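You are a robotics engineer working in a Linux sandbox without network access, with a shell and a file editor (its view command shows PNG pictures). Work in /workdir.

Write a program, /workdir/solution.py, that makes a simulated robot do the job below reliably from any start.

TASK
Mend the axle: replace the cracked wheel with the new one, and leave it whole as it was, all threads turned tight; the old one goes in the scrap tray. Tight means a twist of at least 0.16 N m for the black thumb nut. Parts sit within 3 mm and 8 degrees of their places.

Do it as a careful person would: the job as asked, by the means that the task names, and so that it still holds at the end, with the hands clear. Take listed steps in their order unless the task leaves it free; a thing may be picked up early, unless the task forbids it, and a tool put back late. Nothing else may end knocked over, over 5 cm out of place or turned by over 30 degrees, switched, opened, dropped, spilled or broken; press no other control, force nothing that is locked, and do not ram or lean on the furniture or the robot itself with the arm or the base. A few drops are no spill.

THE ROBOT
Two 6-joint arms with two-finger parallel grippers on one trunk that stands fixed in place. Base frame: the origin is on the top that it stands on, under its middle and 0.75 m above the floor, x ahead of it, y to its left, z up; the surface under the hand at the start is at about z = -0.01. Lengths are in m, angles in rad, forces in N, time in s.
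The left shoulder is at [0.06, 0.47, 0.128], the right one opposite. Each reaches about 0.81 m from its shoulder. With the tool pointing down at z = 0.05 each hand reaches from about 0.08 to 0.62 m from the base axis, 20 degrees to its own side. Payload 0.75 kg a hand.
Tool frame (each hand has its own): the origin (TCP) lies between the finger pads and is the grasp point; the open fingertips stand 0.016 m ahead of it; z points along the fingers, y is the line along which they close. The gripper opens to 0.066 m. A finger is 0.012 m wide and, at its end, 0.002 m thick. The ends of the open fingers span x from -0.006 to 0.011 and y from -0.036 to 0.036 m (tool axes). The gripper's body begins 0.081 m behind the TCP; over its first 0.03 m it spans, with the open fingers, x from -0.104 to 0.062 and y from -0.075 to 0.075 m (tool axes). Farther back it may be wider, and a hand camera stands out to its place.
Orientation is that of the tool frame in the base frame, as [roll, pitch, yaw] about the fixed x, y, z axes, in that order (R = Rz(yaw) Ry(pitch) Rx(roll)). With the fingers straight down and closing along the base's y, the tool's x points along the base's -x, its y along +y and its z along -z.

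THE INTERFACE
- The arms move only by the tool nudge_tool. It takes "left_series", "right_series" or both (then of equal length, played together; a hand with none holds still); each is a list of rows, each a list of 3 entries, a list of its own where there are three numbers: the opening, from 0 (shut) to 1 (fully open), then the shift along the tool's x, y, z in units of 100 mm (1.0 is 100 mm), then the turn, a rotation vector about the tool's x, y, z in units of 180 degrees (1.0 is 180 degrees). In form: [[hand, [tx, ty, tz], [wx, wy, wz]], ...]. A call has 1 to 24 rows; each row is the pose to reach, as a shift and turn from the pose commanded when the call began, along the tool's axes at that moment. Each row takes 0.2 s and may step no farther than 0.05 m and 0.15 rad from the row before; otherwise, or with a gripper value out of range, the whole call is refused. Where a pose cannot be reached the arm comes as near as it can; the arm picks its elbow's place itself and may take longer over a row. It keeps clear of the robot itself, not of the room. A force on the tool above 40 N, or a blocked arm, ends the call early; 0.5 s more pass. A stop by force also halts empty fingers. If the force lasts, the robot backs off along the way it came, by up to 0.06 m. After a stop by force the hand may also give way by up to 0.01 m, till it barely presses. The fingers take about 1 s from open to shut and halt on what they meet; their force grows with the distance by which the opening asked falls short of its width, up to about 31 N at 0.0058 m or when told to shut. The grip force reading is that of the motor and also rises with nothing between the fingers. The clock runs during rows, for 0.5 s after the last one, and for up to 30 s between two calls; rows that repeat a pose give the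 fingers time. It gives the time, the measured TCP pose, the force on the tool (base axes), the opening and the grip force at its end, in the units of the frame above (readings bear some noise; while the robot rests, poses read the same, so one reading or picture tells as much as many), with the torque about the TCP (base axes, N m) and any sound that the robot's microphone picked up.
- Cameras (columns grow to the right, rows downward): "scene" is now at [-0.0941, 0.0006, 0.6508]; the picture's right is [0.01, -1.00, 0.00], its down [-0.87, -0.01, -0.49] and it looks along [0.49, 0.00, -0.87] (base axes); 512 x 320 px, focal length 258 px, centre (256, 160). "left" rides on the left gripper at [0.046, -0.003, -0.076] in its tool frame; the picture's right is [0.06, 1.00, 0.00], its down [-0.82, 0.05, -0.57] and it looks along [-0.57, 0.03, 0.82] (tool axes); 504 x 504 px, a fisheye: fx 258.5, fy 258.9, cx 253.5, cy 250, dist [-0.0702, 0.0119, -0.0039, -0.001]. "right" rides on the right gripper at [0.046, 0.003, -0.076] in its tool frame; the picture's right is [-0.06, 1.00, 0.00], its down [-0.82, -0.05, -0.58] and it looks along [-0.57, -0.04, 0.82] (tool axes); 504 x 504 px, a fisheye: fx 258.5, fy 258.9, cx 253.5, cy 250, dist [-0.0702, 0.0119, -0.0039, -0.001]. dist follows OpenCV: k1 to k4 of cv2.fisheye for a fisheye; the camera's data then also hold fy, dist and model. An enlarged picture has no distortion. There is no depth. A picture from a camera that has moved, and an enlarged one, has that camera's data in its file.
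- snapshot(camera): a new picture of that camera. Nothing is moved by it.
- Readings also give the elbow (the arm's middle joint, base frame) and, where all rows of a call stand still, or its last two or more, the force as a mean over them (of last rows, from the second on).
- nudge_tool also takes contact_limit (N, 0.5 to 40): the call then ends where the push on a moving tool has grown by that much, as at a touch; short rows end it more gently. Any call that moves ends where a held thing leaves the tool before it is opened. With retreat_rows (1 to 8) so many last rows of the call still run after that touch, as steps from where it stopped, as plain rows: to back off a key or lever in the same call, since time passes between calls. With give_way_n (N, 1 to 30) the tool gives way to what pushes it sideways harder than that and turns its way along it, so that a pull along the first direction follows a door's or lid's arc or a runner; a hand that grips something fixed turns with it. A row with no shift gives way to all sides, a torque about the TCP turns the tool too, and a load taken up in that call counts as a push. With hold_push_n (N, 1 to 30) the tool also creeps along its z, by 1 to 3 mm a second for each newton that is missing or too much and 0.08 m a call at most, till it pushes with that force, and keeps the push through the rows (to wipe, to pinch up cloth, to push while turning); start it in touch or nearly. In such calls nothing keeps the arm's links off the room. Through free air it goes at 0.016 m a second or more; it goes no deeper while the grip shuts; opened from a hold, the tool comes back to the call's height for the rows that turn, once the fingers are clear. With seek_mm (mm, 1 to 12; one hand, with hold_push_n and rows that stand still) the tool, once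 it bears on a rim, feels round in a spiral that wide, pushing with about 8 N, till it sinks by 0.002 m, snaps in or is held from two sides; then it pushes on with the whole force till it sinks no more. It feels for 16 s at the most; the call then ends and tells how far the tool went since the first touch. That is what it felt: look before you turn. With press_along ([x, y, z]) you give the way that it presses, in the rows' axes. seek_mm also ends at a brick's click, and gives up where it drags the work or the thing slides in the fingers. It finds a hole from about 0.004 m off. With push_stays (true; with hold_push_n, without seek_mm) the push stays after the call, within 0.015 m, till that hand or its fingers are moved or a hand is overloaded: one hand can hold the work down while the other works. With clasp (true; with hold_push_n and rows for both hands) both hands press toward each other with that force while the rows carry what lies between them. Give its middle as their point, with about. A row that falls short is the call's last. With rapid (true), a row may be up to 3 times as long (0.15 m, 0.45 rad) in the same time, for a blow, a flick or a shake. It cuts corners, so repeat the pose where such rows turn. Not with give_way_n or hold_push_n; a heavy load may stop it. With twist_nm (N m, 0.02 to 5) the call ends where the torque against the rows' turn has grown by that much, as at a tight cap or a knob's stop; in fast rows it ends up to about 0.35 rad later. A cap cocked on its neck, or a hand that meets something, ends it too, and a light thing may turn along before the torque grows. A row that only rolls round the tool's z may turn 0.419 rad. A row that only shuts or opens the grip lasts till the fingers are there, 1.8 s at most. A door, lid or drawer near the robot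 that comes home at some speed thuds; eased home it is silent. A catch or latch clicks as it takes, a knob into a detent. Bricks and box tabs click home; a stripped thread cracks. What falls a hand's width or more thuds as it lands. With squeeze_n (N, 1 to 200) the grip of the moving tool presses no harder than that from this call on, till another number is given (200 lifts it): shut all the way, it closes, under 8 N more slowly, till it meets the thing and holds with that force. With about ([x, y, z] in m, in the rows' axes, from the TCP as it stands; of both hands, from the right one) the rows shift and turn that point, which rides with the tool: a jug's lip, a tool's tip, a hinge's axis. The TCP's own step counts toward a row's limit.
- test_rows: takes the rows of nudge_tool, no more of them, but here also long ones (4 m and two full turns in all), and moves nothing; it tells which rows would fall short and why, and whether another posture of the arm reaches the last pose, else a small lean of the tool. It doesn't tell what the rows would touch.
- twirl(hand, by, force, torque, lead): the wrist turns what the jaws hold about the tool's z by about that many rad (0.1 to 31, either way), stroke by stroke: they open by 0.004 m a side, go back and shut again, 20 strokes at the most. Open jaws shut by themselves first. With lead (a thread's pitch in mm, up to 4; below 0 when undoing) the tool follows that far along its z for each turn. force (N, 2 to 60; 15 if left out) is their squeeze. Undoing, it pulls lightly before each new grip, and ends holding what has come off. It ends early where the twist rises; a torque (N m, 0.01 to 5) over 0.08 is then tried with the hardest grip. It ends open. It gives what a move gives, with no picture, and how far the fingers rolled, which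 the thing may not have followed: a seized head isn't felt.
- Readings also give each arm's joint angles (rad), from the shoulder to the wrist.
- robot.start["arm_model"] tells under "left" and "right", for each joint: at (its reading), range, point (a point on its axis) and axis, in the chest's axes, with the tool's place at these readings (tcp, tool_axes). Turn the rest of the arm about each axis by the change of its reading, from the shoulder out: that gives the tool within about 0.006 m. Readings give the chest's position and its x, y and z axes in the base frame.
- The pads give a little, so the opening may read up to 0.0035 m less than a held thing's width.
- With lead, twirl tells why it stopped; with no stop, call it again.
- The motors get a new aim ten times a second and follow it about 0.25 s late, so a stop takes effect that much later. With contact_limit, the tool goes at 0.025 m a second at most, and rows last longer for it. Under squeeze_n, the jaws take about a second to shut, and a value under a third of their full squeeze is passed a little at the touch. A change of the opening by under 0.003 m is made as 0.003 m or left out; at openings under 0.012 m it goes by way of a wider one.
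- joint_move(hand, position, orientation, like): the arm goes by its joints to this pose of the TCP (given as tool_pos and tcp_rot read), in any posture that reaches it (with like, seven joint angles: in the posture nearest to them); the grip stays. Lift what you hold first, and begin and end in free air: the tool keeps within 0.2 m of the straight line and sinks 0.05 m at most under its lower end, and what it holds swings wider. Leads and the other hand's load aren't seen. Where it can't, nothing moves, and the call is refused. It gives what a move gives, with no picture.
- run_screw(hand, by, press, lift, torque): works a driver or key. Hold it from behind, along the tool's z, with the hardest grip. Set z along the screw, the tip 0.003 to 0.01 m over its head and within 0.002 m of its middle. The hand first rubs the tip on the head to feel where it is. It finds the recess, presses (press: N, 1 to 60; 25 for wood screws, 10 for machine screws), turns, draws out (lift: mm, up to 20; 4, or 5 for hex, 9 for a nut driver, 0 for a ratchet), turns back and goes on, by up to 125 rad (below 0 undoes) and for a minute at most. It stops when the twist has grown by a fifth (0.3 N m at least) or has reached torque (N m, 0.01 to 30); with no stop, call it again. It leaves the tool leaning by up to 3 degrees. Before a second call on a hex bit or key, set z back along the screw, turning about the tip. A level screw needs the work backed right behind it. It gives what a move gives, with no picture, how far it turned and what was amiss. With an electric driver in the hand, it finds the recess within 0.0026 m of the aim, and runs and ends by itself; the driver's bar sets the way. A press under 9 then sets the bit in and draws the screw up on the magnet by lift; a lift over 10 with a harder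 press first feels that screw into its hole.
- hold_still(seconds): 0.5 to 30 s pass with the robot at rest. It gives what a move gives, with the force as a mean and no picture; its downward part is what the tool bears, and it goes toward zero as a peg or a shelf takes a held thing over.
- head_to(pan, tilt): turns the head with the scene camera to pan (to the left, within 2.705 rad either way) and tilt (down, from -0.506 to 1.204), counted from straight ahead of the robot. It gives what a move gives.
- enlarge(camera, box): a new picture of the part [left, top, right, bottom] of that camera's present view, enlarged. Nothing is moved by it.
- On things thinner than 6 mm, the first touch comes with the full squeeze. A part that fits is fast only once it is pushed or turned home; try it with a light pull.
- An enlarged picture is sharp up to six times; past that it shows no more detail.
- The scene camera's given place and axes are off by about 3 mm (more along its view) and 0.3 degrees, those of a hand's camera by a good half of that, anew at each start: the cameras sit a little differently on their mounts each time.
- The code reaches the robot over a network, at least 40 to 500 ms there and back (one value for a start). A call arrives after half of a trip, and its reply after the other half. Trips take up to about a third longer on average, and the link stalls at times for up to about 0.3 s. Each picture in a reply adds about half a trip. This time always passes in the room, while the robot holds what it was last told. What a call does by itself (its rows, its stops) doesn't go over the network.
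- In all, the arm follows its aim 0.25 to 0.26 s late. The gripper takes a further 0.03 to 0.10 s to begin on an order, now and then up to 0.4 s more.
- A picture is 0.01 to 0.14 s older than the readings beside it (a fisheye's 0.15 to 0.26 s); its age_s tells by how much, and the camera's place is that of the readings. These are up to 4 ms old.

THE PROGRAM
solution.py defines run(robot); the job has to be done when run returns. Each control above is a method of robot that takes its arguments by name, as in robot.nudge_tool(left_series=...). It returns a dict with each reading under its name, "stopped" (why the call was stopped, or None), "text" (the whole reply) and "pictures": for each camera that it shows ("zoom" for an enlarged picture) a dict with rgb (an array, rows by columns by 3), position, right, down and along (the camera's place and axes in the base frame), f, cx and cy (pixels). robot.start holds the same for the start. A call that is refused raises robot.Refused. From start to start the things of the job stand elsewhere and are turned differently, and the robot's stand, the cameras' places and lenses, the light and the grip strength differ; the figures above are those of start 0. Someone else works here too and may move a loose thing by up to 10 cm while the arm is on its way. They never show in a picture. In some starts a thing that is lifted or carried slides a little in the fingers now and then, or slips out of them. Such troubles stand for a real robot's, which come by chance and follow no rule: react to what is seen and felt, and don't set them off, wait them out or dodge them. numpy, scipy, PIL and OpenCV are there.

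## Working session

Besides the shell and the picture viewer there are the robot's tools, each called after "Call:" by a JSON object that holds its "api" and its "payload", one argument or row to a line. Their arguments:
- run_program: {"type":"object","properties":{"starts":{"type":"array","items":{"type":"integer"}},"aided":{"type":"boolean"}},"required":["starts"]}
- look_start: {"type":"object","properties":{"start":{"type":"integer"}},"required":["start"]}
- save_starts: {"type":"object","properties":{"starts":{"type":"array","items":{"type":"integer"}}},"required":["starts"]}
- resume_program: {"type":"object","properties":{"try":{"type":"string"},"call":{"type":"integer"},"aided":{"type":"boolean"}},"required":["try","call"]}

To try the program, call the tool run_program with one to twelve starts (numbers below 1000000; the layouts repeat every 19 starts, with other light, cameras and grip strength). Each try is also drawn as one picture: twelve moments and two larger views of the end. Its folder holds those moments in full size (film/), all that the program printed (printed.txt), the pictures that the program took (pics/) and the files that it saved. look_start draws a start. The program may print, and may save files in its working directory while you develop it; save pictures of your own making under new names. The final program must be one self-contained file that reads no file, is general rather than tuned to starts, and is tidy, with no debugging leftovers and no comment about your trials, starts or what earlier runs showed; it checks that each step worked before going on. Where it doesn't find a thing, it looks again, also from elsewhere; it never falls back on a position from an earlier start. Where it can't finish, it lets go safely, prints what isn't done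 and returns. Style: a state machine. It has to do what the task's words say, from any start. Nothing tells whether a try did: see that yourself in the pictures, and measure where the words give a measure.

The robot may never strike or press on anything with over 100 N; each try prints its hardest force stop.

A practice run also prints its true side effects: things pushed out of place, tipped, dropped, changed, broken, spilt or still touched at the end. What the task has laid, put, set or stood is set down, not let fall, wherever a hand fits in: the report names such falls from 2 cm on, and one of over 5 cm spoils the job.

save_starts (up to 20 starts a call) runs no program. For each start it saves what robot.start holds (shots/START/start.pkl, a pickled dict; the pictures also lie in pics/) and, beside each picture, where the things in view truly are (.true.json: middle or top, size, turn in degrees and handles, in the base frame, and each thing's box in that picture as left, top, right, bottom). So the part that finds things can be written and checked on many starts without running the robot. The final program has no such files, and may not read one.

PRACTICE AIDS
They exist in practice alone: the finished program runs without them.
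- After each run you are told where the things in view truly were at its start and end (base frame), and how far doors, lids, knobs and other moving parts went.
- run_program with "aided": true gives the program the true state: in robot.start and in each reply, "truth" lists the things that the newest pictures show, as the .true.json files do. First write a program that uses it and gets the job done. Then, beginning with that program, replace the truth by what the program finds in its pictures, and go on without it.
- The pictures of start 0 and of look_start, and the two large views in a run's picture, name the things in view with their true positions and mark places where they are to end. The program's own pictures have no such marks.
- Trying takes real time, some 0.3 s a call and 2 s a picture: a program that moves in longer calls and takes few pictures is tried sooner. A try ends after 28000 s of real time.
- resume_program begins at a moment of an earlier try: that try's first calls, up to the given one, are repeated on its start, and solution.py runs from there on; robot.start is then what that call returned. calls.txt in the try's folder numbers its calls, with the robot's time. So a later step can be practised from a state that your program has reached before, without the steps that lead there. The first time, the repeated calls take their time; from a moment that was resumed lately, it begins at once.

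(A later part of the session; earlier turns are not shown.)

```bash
    found = fit_near(view, part.shape, place, UP, 15 * MM, tilt_sd=1e-4, shift_sd=[0.02, 0.02, 0.5 * MM])
    level = abs(found.base[2] - place[2]) < 0.06 * np.linalg.norm(view.position - place)
    return found.base if found.quality > CLEARLY_SEEN and level and has_colour(view, part, found.base) else None


class Table:
    """What is known of the table and of what lies on it."""

    def __init__(self, axle):
        self.axle, self.level = axle, axle[2] - SHOULDER_HEIGHT
        self.tray, self.tray_turn = None, 0.0
        self.places = {}    # the parts that lie on it
        self.bare = np.zeros(GRID.shape[:2], bool)
        self.clutter = np.zeros((0, 2))     # points on the borders of unknown things

    def chart(self, views):
        """Find the tray, the new wheel, the bare wood and whatever else stands about."""
        tray, turn, score = TopView(views, self.level + TRAY_HEIGHT).square(TRAY_HALF)
        if score < 0.3:
            raise Trouble('the scrap tray is not to be seen')
        self.tray, self.tray_turn = np.r_[tray[:2], self.level + TRAY_FLOOR], turn
        wheel = next(self.likely_places(views, NEW_WHEEL), None)
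        if wheel is not None:
            self.places[NEW_WHEEL] = wheel
        self.bare = TopView(views, self.level).bare
        known = self.bare | (GRID[..., 0] < 0.06) | self.over_tray(GRID, 0.04)
        for x, y, radius, _ in self.known_things(CAP):
            known |= flat_distance(GRID, [x, y]) < 1.6 * radius
        unknown = cv2.morphologyEx((~known).astype(np.uint8), cv2.MORPH_OPEN, np.ones((12, 12)))
        self.clutter = GRID[unknown > cv2.erode(unknown, np.ones((3, 3)))][::4]

    def over_tray(self, points, margin=0.0):
        local = (points[..., :2] - self.tray[:2]) @ rotation(UP * self.tray_turn)[:2, :2]
        return np.abs(local).max(-1) < TRAY_HALF + margin

    def likely_places(self, views, part):
        """Places where the pictures show a circle of a part's size and colour, best first."""
        radii = [r * MM for r, h in part.shape.rings if abs(h * MM - part.height) < 3 * MM and r * MM > part.radius / 2]
        for top in TopView(views, self.level + part.height).circles(radii):
            place = top - part.height * UP
            if any(has_colour(view, part, place) for view in views):
                yield place

    def known_things(self, part):
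        """What is in the way while a part is handled, as upright cylinders: x, y, radius, height."""
        things = [(0, 0, 0.055, 1.0), (*self.axle[:2], 0.02, SHOULDER_HEIGHT + AXLE_LENGTH + 5 * MM),
                  (*self.axle[:2], NEW_WHEEL.radius, SHOULDER_HEIGHT + NEW_WHEEL.height if part.seat else 0.02)]
        things += [(*place[:2], other.radius, other.height + 15 * MM)
                   for other, place in self.places.items() if other is not part]
        rim = self.tray + square_outline(TRAY_HALF, self.tray_turn, 20)[0]
        return things + [(x, y, 5 * MM, TRAY_HEIGHT) for x, y, _ in rim]

    def clearance(self, part, points):
        """How far some points of the hand stay from everything but the part that it handles."""
        things = np.array(self.known_things(part) + [(x, y, 0, 1.0) for x, y in self.clutter])
        gaps = flat_distance(points[:, None, :2], things[:, :2]) - things[:, 2]
        return np.maximum(gaps, points[:, [2]] - self.level - things[:, 3]).min()

    def room(self):
        """For each cell, how far round it the table is bare."""
        bare = cv2.morphologyEx(self.bare.astype(np.uint8), cv2.MORPH_CLOSE, np.ones((6, 6)))
        bare[self.over_tray(GRID)] = 0
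        for part, place in self.places.items():
            bare[flat_distance(GRID, place[:2]) < part.radius + 0.01] = 0
        return cv2.distanceTransform(bare, cv2.DIST_L2, 5) * CELL

    def free_spots(self, arm):
        """Bare places in easy reach of an arm, best first."""
        room, cells = self.room()[::5, ::5].ravel(), GRID[::5, ::5].reshape(-1, 2)
        spots = np.c_[cells, np.full(len(cells), self.level)]
        reach, from_axle = arm.reach(spots), flat_distance(spots, self.axle)
        usable = (room > 0.04) & (reach > 0.24) & (reach < 0.52) & (from_axle > 0.15)
        cost = from_axle + 2 * np.maximum(np.abs(reach - 0.37) - 0.07, 0) + 4 * np.maximum(0.06 - room, 0)
        return spots[usable][np.argsort(cost[usable])]
E
cat > src/f_job.py <<'E'


# ---------------------------------------------------------------------------------------------
# The job


class State(Enum):
    FIND_AXLE = auto()
    CALIBRATE = auto()
    SURVEY = auto()
    INSPECT = auto()
    GRIP_ON_AXLE = auto()
    UNSCREW = auto()
    LIFT_OFF = auto()
    SET_ASIDE = auto()
    SCRAP = auto()
    SEARCH = auto()
    PICK_UP = auto()
    PUT_ON = auto()
    SCREW_DOWN = auto()
    PRESS_HOME = auto()
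    NEXT_STEP = auto()
    RECOVER = auto()
    GIVE_UP = auto()
    WITHDRAW = auto()
    DONE = auto()


OFF, ON = 'take off', 'put on'
STEPS = ((OFF, CAP), (OFF, NUT), (OFF, SPACER), (OFF, SHIELD), (OFF, OLD_WHEEL),
         (ON, NEW_WHEEL), (ON, SHIELD), (ON, SPACER), (ON, NUT), (ON, CAP))
STATES_PER_STEP = 36        # a step that has taken more is given up
ROUGH_TABLE_LEVEL = -0.01
TRAVEL_HEIGHT = 0.17        # over the table, for whatever hangs lowest from a hand
HOVER = 0.05                # over the pose in which a thing is gripped or let go
# Poses to see the axle from: distance short of it, height over its shoulder, lean, yaw.
CALIBRATION_POSES = ((0.06, 0.16, 0.2, 0), (0.06, 0.135, 0, 1.5), (0.06, 0.135, 0, -1.5), (0.12, 0.13, 0, 0),
                     (0.12, 0.09, 0.35, 0), (0.04, 0.135, 0, 0), (0, 0.135, 0.3, 0))
INSPECTION_POSES = ((0.06, 0.125, 0, 0), (0.09, 0.125, 0.2, 0), (0.03, 0.13, 0, 0.7), (0.03, 0.13, 0, -0.7))
STROKE = 5.4                # rad that the wrist turns the nut with one grip
TIGHT, AIMED_TWIST = 0.19, 0.26     # N m on the nut: the least to accept, and what to aim for


class Job:
    """The state machine: each state is the method of its name, and returns the state that follows."""

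    def __init__(self, robot):
        self.robot = robot
        self.arms = [Arm(robot, 'left'), Arm(robot, 'right')]
        self.arm = None             # the arm at work; the other one waits at its lookout
        self.steps, self.effort = list(STEPS), 0
        self.records, self.axle, self.table = [], None, None
        self.sighted = None         # where the step's part was last seen on the axle
        self.held, self.lean = None, 0.0    # the held part in the tool's frame, and the lean it was taken with
        self.fast = False           # whether the step's part has been turned tight or pressed home

    def run(self):
        state = State.FIND_AXLE
        while state is not State.DONE:
            state = self.advance(state)

    def advance(self, state):
        self.effort += 1
        try:
            state = getattr(self, state.name.lower())()
        except (Trouble, self.robot.Refused) as trouble:
            print(f'{state.name}: {trouble}')
            state = State.RECOVER
        return State.GIVE_UP if self.effort > STATES_PER_STEP and state is not State.DONE else state

    @property
    def part(self):
        return self.steps[0][1]

    @property
    def taking_off(self):
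        return self.steps[0][0] == OFF

    # Getting about

    def use(self, arm):
        if arm is not self.arm and self.arm is not None:
            self.go_to_lookout()
        self.arm = arm
        return arm

    def nearest_arm(self, *points):
        return min(self.arms, key=lambda arm: max(arm.reach(point) for point in points))

    def aloft(self, position):
        """A point at travel height over a position, far enough out for the elbow not to swing back."""
        hanging = TIPS[2] + (self.part.grip_height if self.held else 0.0)
        level = ROUGH_TABLE_LEVEL if self.axle is None else self.axle[2] - SHOULDER_HEIGHT
        return (position + max(0.0, 0.31 - self.arm.reach(position)) * self.arm.outward(position)
                + max(0.0, level + TRAVEL_HEIGHT + hanging - position[2]) * UP)

    def travel(self, position, axes):
        """Go up, across and down to a pose."""
        here = self.arm.pose[0]
        if np.linalg.norm(self.aloft(here) - here) > 8 * MM:
            self.arm.move(self.aloft(here))
        if np.linalg.norm(self.aloft(position) - position) > 8 * MM:
            self.arm.move(self.aloft(position), axes)
        self.arm.move(position, axes)

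    def go_to_lookout(self):
        """Take the arm high up to its own side, clear of the other one."""
        shoulder = self.arm.chain.shoulder
        y = (0.0 if self.axle is None else self.axle[1]) + 0.28 * self.arm.sign
        lookout = np.array([shoulder[0] + np.sqrt(max(0.31 ** 2 - (y - shoulder[1]) ** 2, 0.02)), y, 0.34])
        self.travel(lookout, self.arm.facing(lookout))

    def look_round(self):
        position = self.arm.pose[0]
        for yaw in (0.7, -0.7, 0.0):
            self.arm.move(position, self.arm.facing(position, yaw=yaw))
            yield self.arm.look()

    def face_axle(self, short, height, lean, yaw):
        arm = self.arm
        short = max(short, arm.reach(self.axle) - 0.5 - 0.25 * lean)
        self.travel(self.axle - short * arm.outward(self.axle) + height * UP, arm.facing(self.axle, lean, yaw))

    def best_axes(self, place, lean):
        """The best way to turn the hand for the step's part at a place, and how awkward that still is."""
        arm, part = self.arm, self.part
        if flat_distance(place, self.axle) < 10 * MM:
            axes = arm.facing(place, lean)
            return arm.strain(self.axle + (AXLE_LENGTH + part.grip_height + 0.018) * UP - axes @ TIPS, axes), axes
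        options = []
        for yaw in sorted(np.linspace(-2.5, 2.5, 15), key=abs):
            axes = arm.facing(place, lean, yaw)
            position = place + part.grip_height * UP - axes @ TIPS
            clearance = self.table.clearance(part, position + hand_outline(part.opening) @ axes.T)
            awkward = arm.strain(position + HOVER * UP, axes) + 30 * max(0.0, 0.015 - clearance)
            options.append((awkward + 0.01 * abs(yaw), axes))
            if awkward == 0:
                break
        return min(options, key=lambda option: option[0])

    def plan_grip(self, place):
        """Choose the arm and the lean for taking the step's part from a place to its goal; returns the tool's axes."""
        goal = self.table.tray if self.part is OLD_WHEEL else self.axle
        self.use(self.nearest_arm(place, goal))
        self.lean = min((0.0, 0.2, 0.3, 0.4, 0.5),
                        key=lambda lean: self.best_axes(place, lean)[0] + self.best_axes(goal, lean)[0] + 0.4 * lean)
        return self.best_axes(place, self.lean)[1]

    def carrying_pose(self, place, axes):
        """The tool's pose, near the given axes, in which the held part stands upright at a place."""
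        axes = turn_between(axes @ self.held.axis, UP) @ axes
        return place - axes @ self.held.base, axes

    # Seeing

    def record_axle(self, arm, view):
        """Add what a picture shows of the assembled axle to the calibration; tells whether it shows it."""
        found = find_stack(view, ROUGH_TABLE_LEVEL if self.axle is None else self.axle[2] - SHOULDER_HEIGHT)
        if found.quality < 0.5 and self.axle is not None:
            found = fit_near(view, STACK_SHAPE, self.axle, UP, 15 * MM)
        if found.quality < 0.5:
            return False
        middle = found.base + NUT.seat * found.axis
        self.records.append((arm, arm.angles, view.axes @ (middle - view.position), view.axes @ found.axis))
        self.axle = fit_arm_errors(self.records) - NUT.seat * UP
        return True

    def sight_axle(self, view):
        """Where the axle stands for the arm as it is now, going by the parts under the step's one."""
        found = fit_shape(view, axle_below(self.part.seat), self.axle, UP, (12, 8, 5, 3, 2, 2),
                          [0.01, 0.01, 0.3 * MM if self.part.seat else 0.01 * MM], 1e-4)
        trusted = found.quality > CLEARLY_SEEN and np.linalg.norm(found.base - self.axle) < 4 * MM
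        return found.base if trusted else self.axle

    def sight_on_axle(self):
        """The step's part on the axle: its place, and how far it is over its seat; None if it is not there."""
        part = self.part
        for pose in INSPECTION_POSES:
            self.face_axle(*pose)
            view = self.arm.look_at(self.axle + max(part.seat, 0.04) * UP, max(0.05, 1.1 * part.radius))
            axle = self.sight_axle(view)
            centred = 0.03 * MM if part.seat else 0.01
            fits = [fit_shape(view, part.shape, axle + height * UP, UP, (6, 4, 3, 2, 2), [centred, centred, 0.01], 0.01)
                    for height in np.arange(part.seat, AXLE_LENGTH, 2 * MM)]
            found = max(fits, key=lambda fit: fit.quality * (flat_distance(fit.base, axle) < 3 * MM))
            if found.quality > CLEARLY_SEEN and has_colour(view, part, found.base):
                return found.base, found.base[2] - axle[2] - part.seat
        return None

    def sight_held(self):
        """Measure anew how the part sits in the fingers; returns the picture."""
        position, axes = self.arm.pose
        base, axis = position + axes @ self.held.base, axes @ self.held.axis
        view = self.arm.look_at(base, self.part.radius + 0.022)
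        found = fit_near(view, self.part.shape, base, axis, 6 * MM, reaches=(10, 8, 6, 4, 3, 2, 2),
                         shift_sd=[0.02, 0.02, 0.5 * MM], tilt_sd=0.01)
        if found.quality < CLEARLY_SEEN:
            raise Trouble(f'the {self.part.name} does not show as expected in the fingers')
        self.held = Sighting(axes.T @ (found.base - position), axes.T @ found.axis, found.quality)
        return view

    def places_to_try(self):
        """Where the step's part may lie: where it last was, then wherever a look from above suggests."""
        part, last = self.part, self.table.places.get(self.part)
        if last is not None:
            yield last
        for arm in sorted(self.arms, key=lambda arm: arm is not self.arm):
            self.use(arm)
            self.go_to_lookout()
            for place in list(self.table.likely_places(list(self.look_round()), part))[:5]:
                self.use(arm)
                self.go_to_lookout()
                found = sight_lying(arm.look_at(place, part.radius + 0.025), part, place)
                if found is not None:
                    yield np.r_[found[:2], place[2]]

    # Handling

    def grip_part(self, place, axes):
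        """Come down round the step's part and shut the fingers on it."""
        arm, part = self.arm, self.part
        position = place + (part.grip_height + 5 * MM * self.lean) * UP - axes @ TIPS
        arm.set_opening(part.opening)
        arm.settle(position + 22 * MM * UP, axes, 2.5 * MM, 4 * MM)
        arm.settle(position + 4 * MM * UP, axes, 1 * MM)
        left = arm.lower(position)
        if left > 4 * MM:
            raise Trouble(f'the fingers met something before they were round the {part.name}')
        if left > 0.5 * MM:
            arm.relax()
        arm.grip(part.grip_width)
        position, axes = arm.pose
        self.held = Sighting(axes.T @ (place - position) * [1, 0, 1], axes.T @ UP, 1.0)

    def let_go(self):
        self.arm.relax()
        self.held = None
        self.arm.set_opening(max(self.part.opening, self.arm.width + 10 * MM))

    def set_down(self, place, axes):
        """Lower the held part until it stands on a place, and let go."""
        arm = self.arm
        position, axes = self.carrying_pose(place, axes)
        arm.settle(position + 8 * MM * UP, axes, 3 * MM, 4 * MM)
        if arm.lower(position - 8 * MM * UP) > 14 * MM:
            raise Trouble(f'something is in the way of the {self.part.name}')
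        position, axes = arm.pose
        self.table.places[self.part] = np.r_[(position + axes @ self.held.base)[:2], place[2]]
        self.let_go()
        arm.move(position + HOVER * UP, speed=0.05)

    def thread_on(self, axle, axes):
        """Try round the axle's tip until the held part slides over it."""
        arm, step = self.arm, 1 * MM if self.part.seat else 2 * MM
        for offset in np.vstack([np.zeros((2, 3)), circle(step, 6), circle(2 * step, 8)]):
            position, upright = self.carrying_pose(axle + offset + AXLE_LENGTH * UP, axes)
            arm.settle(position + 5 * MM * UP, upright, 0.4 * MM)
            if arm.lower(position - 8 * MM * UP) < 3 * MM:
                return
            arm.relax()
            arm.move(arm.pose[0] + 9 * MM * UP, speed=0.03)
        raise Trouble(f'the {self.part.name} does not go over the axle')

    def grip_nut(self, place, rolled):
        """Take a new grip on the nut with the wrist rolled to an angle."""
        arm = self.arm
        self.let_go()
        arm.roll(rolled - arm.rolled)
        axes = turn_between(arm.pose[1][:, 2], -UP) @ arm.pose[1]
        arm.settle(place + (TIPS[2] + NUT.grip_height) * UP, axes, 1.2 * MM, 1.5 * MM)
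        arm.grip(NUT.grip_width)

    def tighten(self, friction):
        """Turn the gripped nut on in small steps while the twist grows; returns the highest twist reached."""
        twists = [self.arm.moment[2] - friction]
        while len(twists) < 5 or twists[-1] > twists[-5] + 0.03:
            if np.mean(twists[-2:]) > AIMED_TWIST or self.arm.rolled > STROKE / 2 + 0.25:
                break
            self.arm.roll(0.04)
            twists.append(self.arm.moment[2] - friction)
        return np.convolve(twists, [0.5, 0.5]).max()

    # States

    def find_axle(self):
        for arm in self.arms:
            self.record_axle(arm, arm.look())
        for self.arm in self.arms:
            self.go_to_lookout()
        for arm in self.arms:
            if self.axle is None:
                self.use(arm)
                any(self.record_axle(arm, view) for view in self.look_round())
        if self.axle is None:
            raise Trouble('the axle is not to be seen')
        return State.CALIBRATE

    def calibrate(self):
        for arm in self.arms:
            self.use(arm)
            for pose in CALIBRATION_POSES:
                self.face_axle(*pose)
                if not self.record_axle(arm, arm.look_at(self.axle + 0.04 * UP, 0.075)):
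                    self.record_axle(arm, arm.look())
            if sum(record[0] is arm for record in self.records) < 5:
                raise Trouble(f'the {arm.side} camera has not seen the axle often enough')
        self.table = Table(self.axle)
        return State.SURVEY

    def survey(self):
        working, views = self.arm, []
        for self.arm in sorted(self.arms, key=lambda arm: arm is not working):
            self.go_to_lookout()
            views += self.look_round()
        self.arm = working
        self.table.chart(views)
        return self.carry_on() if self.held else State.INSPECT

    def carry_on(self):
        """The state that takes the held part to its goal."""
        return State.SCRAP if self.part is OLD_WHEEL else State.SET_ASIDE if self.taking_off else State.PUT_ON

    def inspect(self):
        part = self.part
        self.use(self.nearest_arm(self.axle) if part.seat else self.arm).set_opening(FULL_OPENING)
        found = self.sight_on_axle()
        if found is None:
            return State.SEARCH
        self.sighted, proud = found
        if not self.taking_off:
            if part is NUT and not self.fast and part.seat + proud < THREAD_START + 3 * MM:
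                return State.SCREW_DOWN
            if part is CAP and not self.fast and proud < 5 * MM:
                return State.PRESS_HOME
            if proud < 2 * MM:
                return State.NEXT_STEP
        self.fast = False
        return State.UNSCREW if part is NUT else State.GRIP_ON_AXLE

    def grip_on_axle(self):
        axes = self.plan_grip(self.sighted)
        self.travel(self.aloft(self.sighted - axes @ TIPS), axes)
        self.grip_part(self.sighted, axes)
        if not self.arm.pull(34):
            self.let_go()
            raise Trouble(f'the {self.part.name} does not come off')
        return State.LIFT_OFF

    def unscrew(self):
        arm, place, lead = self.arm, self.sighted, THREAD_PITCH * STROKE / (2 * np.pi)
        self.approach_nut()
        for _ in range(14):
            self.grip_nut(place, STROKE / 2)
            arm.roll(-0.8, step=0.1)
            arm.roll(0.8 - STROKE, -lead)
            place = place + lead * UP
            position, axes = arm.pose
            if arm.pull(11):
                self.held, self.lean = Sighting(axes.T @ (place - position) * UP, -UP, 1.0), 0.0
                return State.LIFT_OFF
        raise Trouble('the nut does not come off its thread')

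    def approach_nut(self):
        axes = self.arm.facing(self.axle)
        self.travel(self.aloft(self.sighted), axes)
        self.arm.settle(self.sighted + (TIPS[2] + NUT.grip_height + 3 * MM) * UP, axes, 2 * MM)

    def lift_off(self):
        arm = self.arm
        for _ in range(12):
            position, axes = arm.pose
            base = position + axes @ self.held.base
            if base[2] > self.axle[2] + AXLE_LENGTH + 8 * MM:
                self.sight_held()
                return self.carry_on()
            arm.move(position + (self.sighted - base) * FLAT + 14 * MM * UP, speed=0.03)
        raise Trouble(f'the {self.part.name} sticks on the axle')

    def set_aside(self):
        for spot in self.table.free_spots(self.arm)[:150]:
            awkward, axes = self.best_axes(spot, self.lean)
            if awkward < 0.05:
                break
        else:
            raise Trouble(f'there is no free place for the {self.part.name}')
        self.travel(*self.carrying_pose(spot + HOVER * UP, axes))
        self.sight_held()
        self.set_down(spot, axes)
        return State.SEARCH

    def scrap(self):
        tray = self.table.tray
        axes = self.best_axes(tray, self.lean)[1]
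        self.travel(*self.carrying_pose(tray + HOVER * UP, axes))
        self.sight_held()
        if self.arm.lower(self.carrying_pose(tray + 10 * MM * UP, self.arm.pose[1])[0], 4 * MM) > 3 * MM:
            raise Trouble('the cracked wheel does not go into the tray')
        self.set_down(tray, axes)
        return State.SEARCH

    def search(self):
        part = self.part
        for place in self.places_to_try():
            axes = self.plan_grip(place)
            hover = place + (part.grip_height + HOVER) * UP - axes @ TIPS
            if np.linalg.norm(hover - self.arm.pose[0]) > 0.02 or not self.taking_off:
                self.travel(hover, axes)
            self.arm.set_opening(FULL_OPENING)
            found = sight_lying(self.arm.look_at(place, part.radius + 0.03), part, place)
            if found is not None:
                self.table.places[part] = found
                scrapped = self.table.over_tray(found, 5 * MM - part.radius)
                return State.NEXT_STEP if self.taking_off and (part is not OLD_WHEEL or scrapped) else State.PICK_UP
        raise Trouble(f'the {part.name} is not to be found')

    def pick_up(self):
        place = self.table.places[self.part]
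        self.grip_part(place, self.arm.pose[1])
        self.arm.move(self.arm.pose[0] + HOVER * UP, speed=0.05)
        self.sight_held()
        del self.table.places[self.part]
        return self.carry_on()

    def put_on(self):
        arm, part = self.arm, self.part
        axes = arm.facing(self.axle, self.lean)
        self.travel(*self.carrying_pose(self.axle + (AXLE_LENGTH + 18 * MM) * UP, axes))
        self.sight_held()
        arm.settle(*self.carrying_pose(self.axle + (AXLE_LENGTH + 8 * MM) * UP, axes), 1.5 * MM)
        axle = self.sight_axle(arm.look_at(self.axle + 0.04 * UP, 0.06))
        self.thread_on(axle, axes)
        rest = THREAD_START if part is NUT else part.seat
        if arm.lower(self.carrying_pose(axle + (rest - 2 * MM) * UP, axes)[0], 3 * MM) > 16 * MM:
            return State.LIFT_OFF
        self.let_go()
        arm.move(arm.pose[0] + 25 * MM * UP, speed=0.05)
        return State.INSPECT

    def screw_down(self):
        arm, place, frictions = self.arm, self.sighted, []
        turn, lead = STROKE / 3, THREAD_PITCH * STROKE / (6 * np.pi)
        self.approach_nut()
        for _ in range(14):
            self.let_go()
            arm.roll(-STROKE / 2 - arm.rolled)
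            frictions.append(abs(arm.moment[2]))
            self.grip_nut(place, -STROKE / 2)
            arm.press(4 - arm.force[2])
            while arm.rolled < STROKE / 2 - 0.3:
                stopped = arm.roll(min(turn, STROKE / 2 - arm.rolled), lead, 0.1, twist_nm=0.12)
                if stopped or arm.moment[2] - np.median(frictions) > 0.13:
                    if self.tighten(np.median(frictions)) > TIGHT:
                        self.fast = True
                        self.let_go()
                        return State.INSPECT
            place = np.r_[place[:2], max(place[2] - 3 * lead, self.axle[2] + NUT.seat)]
        raise Trouble('the nut does not get tight')

    def press_home(self):
        arm, axes = self.arm, self.arm.facing(self.axle)
        top = self.sighted + 15 * MM * UP - axes @ TIPS
        arm.set_opening(0)
        arm.settle(top + 6 * MM * UP, axes)
        arm.lower(top - 4 * MM * UP)
        for _ in range(12):
            if 'snap' in arm.heard or arm.force[2] > 33 or arm.pose[0][2] < top[2] - 5 * MM:
                break
            arm.press(3.5)
        self.fast = 'snap' in arm.heard or arm.force[2] > 33
        arm.relax()
        arm.move(top + 15 * MM * UP, speed=0.05)
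        return State.INSPECT

    def next_step(self):
        del self.steps[0]
        self.effort, self.fast = 0, False
        for arm in self.arms:
            arm.heard = ''
        if not self.steps:
            return State.WITHDRAW
        return State.INSPECT if self.taking_off else State.SEARCH

    def recover(self):
        """Stop pushing and get clear, then find out how things stand."""
        arm = self.arm
        if self.table is None:
            return State.FIND_AXLE
        if self.held and arm.least_width:
            arm.relax()
        else:
            self.let_go()
        position = arm.pose[0]
        arm.move(position + min(HOVER, (self.aloft(position) - position)[2]) * UP, speed=0.05)
        return State.SURVEY if self.held or self.table.tray is None else State.INSPECT

    def give_up(self):
        if self.held:
            with suppress(Trouble, self.robot.Refused):
                self.set_aside()
        print('Not done:', ', '.join(f'{way} the {part.name}' for way, part in self.steps))
        return self.withdraw()

    def withdraw(self):
        with suppress(Trouble, self.robot.Refused):
            self.arm.relax()
            self.arm.set_opening(FULL_OPENING)
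            self.go_to_lookout()
        return State.DONE


def run(robot):
    Job(robot).run()
E
sed -i 's/^CELL = 2 \* MM/CLEARLY_SEEN = 0.38     # the least quality of a sighting that is believed\nCELL = 2 * MM/' src/c_vision.py
cp dev/hooks.py old/hooks_v0.py
cat > dev/hooks.py <<'E'

# ---- dev hooks
import pickle, traceback, base64, zlib, sys, io
np.set_printoptions(precision=1, suppress=True, linewidth=200)
class Spy:
    def __init__(s, robot):
        s._r = robot; s.start = robot.start; s.Refused = robot.Refused; s.n = 0; s.log = []; s.views = []; s.truth = {}; s.last = robot.start; s.tag = ''; s.cks = {}
        s._truth(robot.start)
    def _truth(s, rep):
        s.now = {th['name']: th for th in rep.get('truth') or [] if 'centre' in th}
        s.truth.update(s.now)
    def __getattr__(s, name):
        def call(**kw):
            rep = getattr(s._r, name)(**kw); s.n += 1; s._truth(rep)
            if 'clock' in rep: s.last = rep
            f = sys._getframe(1); st = []
            while f and f.f_code.co_name not in ('advance', 'run'): st.append(f.f_code.co_name); f = f.f_back
            s.stack = '/'.join(x for x in st[::-1] if not x.startswith(('_', '<')) and x not in ('send', 'play', 'ease_by'))
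            s.log.append((s.n, name, kw, {k: v for k, v in rep.items() if k != 'pictures'}, s.tag, s.stack))
            extra = [l for l in rep['text'].split('\n') if not l.startswith(('clock', 'left_', 'right_', 'chest', 'head pan', 'left joints allow', 'right joints allow', 'taken', 'hardest press', 'stops so far', 'stopped in')) and 'times; it has' not in l]
            if extra or rep['stopped']: print(f'  <{s.n} {s.stack}>', (rep['stopped'] or '')[:110], ' | '.join(extra))
            return rep
        return call
    def save(s):
        for v in s.views: v['pic'] = dict(v['pic'], rgb=cv2.imencode('.png', np.asarray(v['pic']['rgb'], np.uint8))[1])
        pickle.dump(dict(log=s.log, views=s.views, start=s.start, cks=s.cks, poses=POSES), open('log.pkl', 'wb'))
POSES = {}
def _wrap(cls, name, after):
    f = getattr(cls, name)
    def _w(self, *a, **k):
        r = f(self, *a, **k); after(self, r, *a); return r
    setattr(cls, name, _w)
def _view(self, v, picture):
    r = self.robot
    r.views.append(dict(n=r.n, tag=r.tag, stack=r.__dict__.get('stack'), side=self.side, pic=picture, pos=v.position, axes=v.axes, angles=self.angles, errors=self.errors.copy(), pose=self.pose, width=self.width, truth=dict(r.now)))
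_wrap(Arm, 'view_of', _view)
def _note(self, r, rep): POSES[self.robot.n] = (self.side, *self.pose, self.force, self.moment, self.width, self.angles)
_wrap(Arm, 'note', _note)
def say(job, *a): print(f'    [{job.robot.n}]', *a)
_wrap(Job, 'sight_held', lambda j, r: say(j, 'held', j.held.base * 1e3, np.degrees((j.arm.pose[1] @ j.held.axis)[:2]), round(j.held.quality, 2), 'w', round(j.arm.width * 1e3, 1)))
_wrap(Job, 'sight_axle', lambda j, r, v: say(j, 'axle', (r - j.axle) * 1e3))
_wrap(Job, 'sight_on_axle', lambda j, r: say(j, 'on axle', r and ((r[0] - j.axle) * 1e3, round(float(r[1]) * 1e3, 1))))
_wrap(Job, 'tighten', lambda j, r, f: say(j, 'tighten', round(r, 2), 'friction', round(f, 2)))
_wrap(Job, 'plan_grip', lambda j, r, p: say(j, 'plan', j.arm.side, 'lean', j.lean, 'at', p * 1e3, 'yaw', round(rotation_vector(r @ j.arm.facing(p, j.lean).T)[2], 1)))
_wrap(Arm, 'lower', lambda a, r, *k: say(a, 'lower left', round(r * 1e3, 1), a.force))
_wrap(Job, 'calibrate', lambda j, r: say(j, 'axle', j.axle * 1e3, [sum(r[0] is a for r in j.records) for a in j.arms], *[np.degrees(a.errors[:9]) for a in j.arms]))
_wrap(Job, 'survey', lambda j, r: say(j, 'tray', j.table.tray * 1e3, {p.name: v * 1e3 for p, v in j.table.places.items()}))
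_PARTS = {p.name: p for p in (OLD_WHEEL, NEW_WHEEL, SHIELD, SPACER, NUT, CAP)}
_CLASSES = {c.__name__: c for c in (Job, Arm, Chain, Table, Sighting)}
def dump_job(job):
    class P(pickle.Pickler):
        def persistent_id(s, o):
            if isinstance(o, Spy): return 'robot'
            if isinstance(o, Part): return o.name
            if isinstance(o, type) and o.__name__ in _CLASSES: return o.__name__
            if isinstance(o, np.ndarray) and o.shape == (504, 504, 3): return 'rgb'
    b = io.BytesIO(); P(b).dump(job); return base64.b64encode(zlib.compress(b.getvalue()))
def load_job(data, robot):
    class U(pickle.Unpickler):
        def persistent_load(s, k): return robot if k == 'robot' else np.zeros((504, 504, 3)) if k == 'rgb' else _PARTS.get(k) or _CLASSES[k]
    return U(io.BytesIO(zlib.decompress(base64.b64decode(data)))).load()
CK = None; STOP = lambda job, state: False
def run(robot):
    robot = Spy(robot)
    try:
        if CK: robot.n, name, data = CK; job = load_job(data, robot); state = State[name]
        else: job = Job(robot); state = State.FIND_AXLE
        while state is not State.DONE:
            robot.tag = f'{state.name} {job.part.name if job.steps else ""}'
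            robot.cks[robot.n] = (robot.n, state.name, dump_job(job))
            if STOP(job, state): break
            if state is not State.NEXT_STEP: print(f"[{robot.n}] t={robot.last['clock']:.0f} {robot.tag}")
            state = job.advance(state)
        print('END', robot.n, robot.last['clock'], 'steps left', len(job.steps))
    except Exception:
        traceback.print_exc(file=sys.stdout)
    finally:
        robot.save()
E
cat > dev/build.sh <<'E'
#!/bin/bash
# usage: build.sh [RUN CALL] ; env STOP='python expr'
cd /workdir; cat src/*.py dev/hooks.py > solution.py
if [ -n "$1" ]; then python - "$1" "$2" >> solution.py <<'P'
import sys,glob,pickle
L=pickle.load(open(sorted(glob.glob(f'runs/{sys.argv[1]}*/log.pkl'))[-1],'rb')); print('CK =',repr(L['cks'][int(sys.argv[2])]))
P
fi
[ -n "$STOP" ] && echo "STOP = lambda job, state: $STOP" >> solution.py
python -c "import solution"
E
chmod +x dev/build.sh; dev/build.sh; python -m pyflakes --version; df -h /workdir | tail -1
```

```text
/dev/vda        252G  2.0G   80G   3% /
python3.13: No module named pyflakes
```

Call:
{"api": "run_program", "payload": {
  "starts": [0],
  "aided": true
}}

```text
start 0: the program ran to its end; ended at 1426 s after 937 calls; force stops 0; side effects: none; picture: runs/021_start0/film.png
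truly, at the start (base frame, m): new wheel middle [0.363, 0.14, 0.011], turned 133.0 degrees; red dust shield middle [0.267, -0.027, 0.097], turned -98.0 degrees; black thumb nut middle [0.267, -0.027, 0.119], turned -98.0 degrees; blue axle cap middle [0.267, -0.027, 0.139], turned -98.0 degrees; cracked wheel middle [0.267, -0.027, 0.071], turned -98.0 degrees; scrap tray top [0.233, -0.217, -0.006], turned -116.0 degrees; scrap tray middle [0.233, -0.217, 0.006], turned -116.0 degrees; wheel leaflet middle [0.631, 0.058, 0.123], turned -89.0 degrees
truly, at the end (base frame, m): new wheel middle [0.363, 0.14, 0.011], turned 133.0 degrees; red dust shield middle [0.398, -0.303, -0.005], turned -139.0 degrees; steel spacer middle [0.048, -0.168, -0.005], turned -128.0 degrees; black thumb nut middle [0.429, -0.223, -0.003], turned 177.0 degrees; blue axle cap middle [0.098, -0.108, -0.002], turned 163.0 degrees; cracked wheel middle [0.234, -0.218, 0.015], turned -109.0 degrees; scrap tray top [0.233, -0.217, -0.006], turned -116.0 degrees; scrap tray middle [0.233, -0.217, 0.006], turned -116.0 degrees
eel is not to be found
[666] t=1009 RECOVER new wheel
[669] t=1012 INSPECT new wheel
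    [672] axle [ 0.1 -0.  -0. ]
    [674] axle [-0.4 -0.7 -0. ]
    [676] axle [-0.2 -0.1 -0. ]
    [678] axle [ 0.4 -0.6  0. ]
    [678] on axle None
[678] t=1027 SEARCH new wheel
    [679] plan left lean 0.2 at [352.  140.   -5.6] yaw 0.0
    [693] plan left lean 0.2 at [354.  139.6  -5.6] yaw 0.0
SEARCH: the new wheel is not to be found
[712] t=1080 RECOVER new wheel
[715] t=1084 INSPECT new wheel
    [718] axle [-0.1 -0.  -0. ]
    [720] axle [-0.4 -0.5 -0. ]
    [722] axle [-0.4 -0.4 -0. ]
    [724] axle [ 0.2 -0.8  0. ]
    [724] on axle None
[724] t=1099 SEARCH new wheel
    [725] plan left lean 0.2 at [352.  140.   -5.6] yaw 0.0
    [739] plan left lean 0.2 at [354.1 138.9  -5.6] yaw 0.0
SEARCH: the new wheel is not to be found
[758] t=1153 RECOVER new wheel
[761] t=1156 INSPECT new wheel
    [764] axle [-0.1 -0.3 -0. ]
    [766] axle [-0.4 -0.5 -0. ]
    [768] axle [-0.4  0.1 -0. ]
    [770] axle [ 0.5 -0.6  0. ]
    [770] on axle None
[770] t=1172 SEARCH new wheel
    [771] plan left lean 0.2 at [352.  140.   -5.6] yaw 0.0
    [785] plan left lean 0.2 at [354.6 138.8  -5.6] yaw 0.0
SEARCH: the new wheel is not to be found
[804] t=1225 RECOVER new wheel
[807] t=1228 INSPECT new wheel
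    [810] axle [0.  0.2 0. ]
    [812] axle [-0.3 -0.8 -0. ]
    [814] axle [-0.3  0.1 -0. ]
    [816] axle [ 0.4 -0.3  0. ]
    [816] on axle None
[816] t=1244 SEARCH new wheel
    [817] plan left lean 0.2 at [352.  140.   -5.6] yaw 0.0
    [831] plan left lean 0.2 at [353.  140.9  -5.6] yaw 0.0
SEARCH: the new wheel is not to be found
[850] t=1298 RECOVER new wheel
[853] t=1301 INSPECT new wheel
    [856] axle [ 0.4  1.  -0. ]
    [858] axle [-0.3 -0.4 -0. ]
    [860] axle [-0.4 -0.2 -0. ]
    [862] axle [ 0.1 -0.5  0. ]
    [862] on axle None
[862] t=1316 SEARCH new wheel
    [863] plan left lean 0.2 at [352.  140.   -5.6] yaw 0.0
SEARCH: the new wheel is not to be found
[893] t=1361 RECOVER new wheel
[896] t=1364 INSPECT new wheel
    [899] axle [-0.1  0.   0. ]
    [901] axle [-0.3 -0.4 -0. ]
    [903] axle [-0.3 -0.  -0. ]
    [905] axle [ 0.4 -0.6  0. ]
    [905] on axle None
[905] t=1379 SEARCH new wheel
    [906] plan left lean 0.2 at [352.  140.   -5.6] yaw 0.0
SEARCH: the new wheel is not to be found
[934] t=1422 GIVE_UP new wheel
Not done: put on the new wheel, put on the dust shield, put on the spacer, put on the thumb nut, put on the axle cap
END 937 1425.6 steps left 5
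```

```bash
cd /workdir && head -110 runs/021_start0/printed.txt | cut -c1-220
```

```text
[0] t=0 FIND_AXLE axle cap
[4] t=6 CALIBRATE axle cap
    [40] axle [257.5 -27.3  54.4] [8, 8] [ 0.  -1.5  1.1  1.7  0.7 -5.1  0.3  0.1 -1.5] [ 0.6 -1.3  0.8  0.1  1.1 -1.2  0.2 -0.4 -0.5]
[40] t=82 SURVEY axle cap
    [54] tray [ 226.  -220.    -1.6] {'new wheel': array([352. , 140. ,  -5.6])}
[54] t=109 INSPECT axle cap
    [57] axle [0.2 0.5 0.4]
    [57] on axle (array([ 0.2,  0.5, 81.8]), 0.3)
[57] t=116 GRIP_ON_AXLE axle cap
    [57] plan right lean 0.0 at [257.6 -26.8 136.2] yaw 0.0
    [65] lower left -2.1 [3.4 8.  0.8]
  <68 grip_on_axle/pull/press>  heard: pop
[68] t=128 LIFT_OFF axle cap
    [71] held [ 3.5 -0.1 12.7] [-0.6 -0.8] 0.77 w 16.1
[71] t=130 SET_ASIDE axle cap
    [74] held [ 3.5 -0.1 12.5] [-0.5 -0.7] 0.77 w 16.1
    [77] lower left 13.4 [-1.8 -1.   9.4]
[80] t=148 SEARCH axle cap
    [80] plan right lean 0.0 at [  89.8 -110.1   -5.6] yaw -2.1
[82] t=150 INSPECT thumb nut
    [86] axle [-0.1 -0.6  0.3]
    [86] on axle (array([-0.1, -0.6, 62.7]), 1.1)
[86] t=159 UNSCREW thumb nut
  <184 unscrew/grip_nut/settle/move> stopped in row 4 (right hand): the arm was blocked (hand on something outside); the commanded pose is now the  
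UNSCREW: stopped in row 4 (right hand): the arm was blocked (hand on something outside); the commanded pose is now the measured one
[184] t=305 RECOVER thumb nut
[187] t=308 INSPECT thumb nut
    [191] axle [ 0.  -0.4  0.3]
    [191] on axle (array([ 0. , -0.4, 68.7]), 7.1)
[191] t=318 UNSCREW thumb nut
[219] t=360 LIFT_OFF thumb nut
    [222] held [ 0.3 -0.1 16. ] [-0.5  0.4] 0.78 w 30.1
[222] t=363 SET_ASIDE thumb nut
    [227] held [ 0.3 -0.  16. ] [-0.7 -0.7] 0.74 w 30.1
    [233] lower left 9.6 [ 0.3 -1.1  7.9]
[236] t=388 SEARCH thumb nut
    [236] plan right lean 0.0 at [ 420.8 -220.    -5.6] yaw 0.0
[238] t=390 INSPECT spacer
    [242] axle [-0.3 -0.4  0.3]
    [242] on axle (array([-0.3, -0.4, 51.8]), 0.3)
[242] t=397 GRIP_ON_AXLE spacer
    [242] plan right lean 0.0 at [257.2 -27.7 106.2] yaw 0.0
    [248] lower left 0.4 [0.8 0.9 3. ]
[254] t=410 LIFT_OFF spacer
    [258] held [ 3.4 -0.1 18.3] [-0.7 -1.8] 0.59 w 17.7
[258] t=415 SET_ASIDE spacer
    [261] held [ 3.6 -0.1 17.9] [ 0.2 -0.6] 0.54 w 17.7
    [267] lower left 7.1 [ 0.8 -1.2 11.1]
[270] t=432 SEARCH spacer
    [270] plan right lean 0.0 at [  41.  -170.3   -5.6] yaw -1.1
[272] t=433 INSPECT dust shield
    [276] axle [0.1 0.3 0.2]
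    [276] on axle (array([ 0.1,  0.3, 42.4]), 0.2)
[276] t=440 GRIP_ON_AXLE dust shield
    [276] plan right lean 0.0 at [257.6 -27.   96.9] yaw 0.0
    [286] lower left -1.5 [-0.2  1.9  1.2]
[292] t=457 LIFT_OFF dust shield
    [297] held [ 4.1 -0.  12.7] [-1.1 -2.6] 0.88 w 39.7
[297] t=463 SET_ASIDE dust shield
    [300] held [ 5.1  0.1 15.2] [-0.  -0.4] 0.7 w 39.7
    [304] lower left 10.1 [-0.7 -1.9  9.6]
[307] t=480 SEARCH dust shield
    [307] plan right lean 0.0 at [ 391.  -299.9   -5.6] yaw 0.0
[309] t=482 INSPECT cracked wheel
    [313] axle [-0.1 -0.1 -0. ]
    [313] on axle (array([0.1, 0.3, 0.3]), 0.3)
[313] t=489 GRIP_ON_AXLE cracked wheel
    [313] plan right lean 0.0 at [257.5 -27.   54.7] yaw 0.0
    [320] lower left 0.3 [0.8 2.3 2.7]
[324] t=502 LIFT_OFF cracked wheel
    [332] held [ 3.3  0.  39.9] [-0.1 -0.6] 0.81 w 30.7
[332] t=512 SCRAP cracked wheel
    [335] held [ 3.3  0.  39.8] [-0.1 -0.8] 0.81 w 30.7
    [347] lower left -0.5 [ 1.3 -0.6  0. ]
    [354] lower left 6.8 [-0.5  0.4  6.8]
[357] t=538 SEARCH cracked wheel
    [357] plan right lean 0.0 at [ 226.4 -218.4   -1.6] yaw 0.0
[359] t=540 SEARCH new wheel
    [361] plan left lean 0.2 at [352.  140.   -5.6] yaw 0.0
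    [375] plan left lean 0.2 at [353.9 139.2  -5.6] yaw 0.0
SEARCH: the new wheel is not to be found
[396] t=595 RECOVER new wheel
[399] t=598 INSPECT new wheel
    [402] axle [-0.1  0.1 -0. ]
    [404] axle [-0.1 -0.1 -0. ]
    [406] axle [ 0.1  0.4 -0. ]
    [408] axle [ 0.4 -0.5  0. ]
    [408] on axle None
[408] t=614 SEARCH new wheel
    [409] plan left lean 0.2 at [352.  140.   -5.6] yaw 0.0
    [423] plan left lean 0.2 at [354.6 138.8  -5.6] yaw 0.0
SEARCH: the new wheel is not to be found
[442] t=667 RECOVER new wheel
[445] t=670 INSPECT new wheel
    [448] axle [-0.   0.2  0. ]
    [450] axle [-0.7 -1.  -0. ]
    [452] axle [-0.4  0.  -0. ]
    [454] axle [ 0.3 -0.4  0. ]
    [454] on axle None
[454] t=686 SEARCH new wheel
    [455] plan left lean 0.2 at [352.  140.   -5.6] yaw 0.0
SEARCH: the new wheel is not to be found
[485] t=730 RECOVER new wheel
[488] t=734 INSPECT new wheel
    [491] axle [0.5 0.3 0. ]
    [493] axle [-0.2 -0.4 -0. ]
    [495] axle [-0.5  0.1 -0. ]
    [497] axle [ 0.3 -0.6  0. ]
    [497] on axle None
[497] t=749 SEARCH new wheel
```

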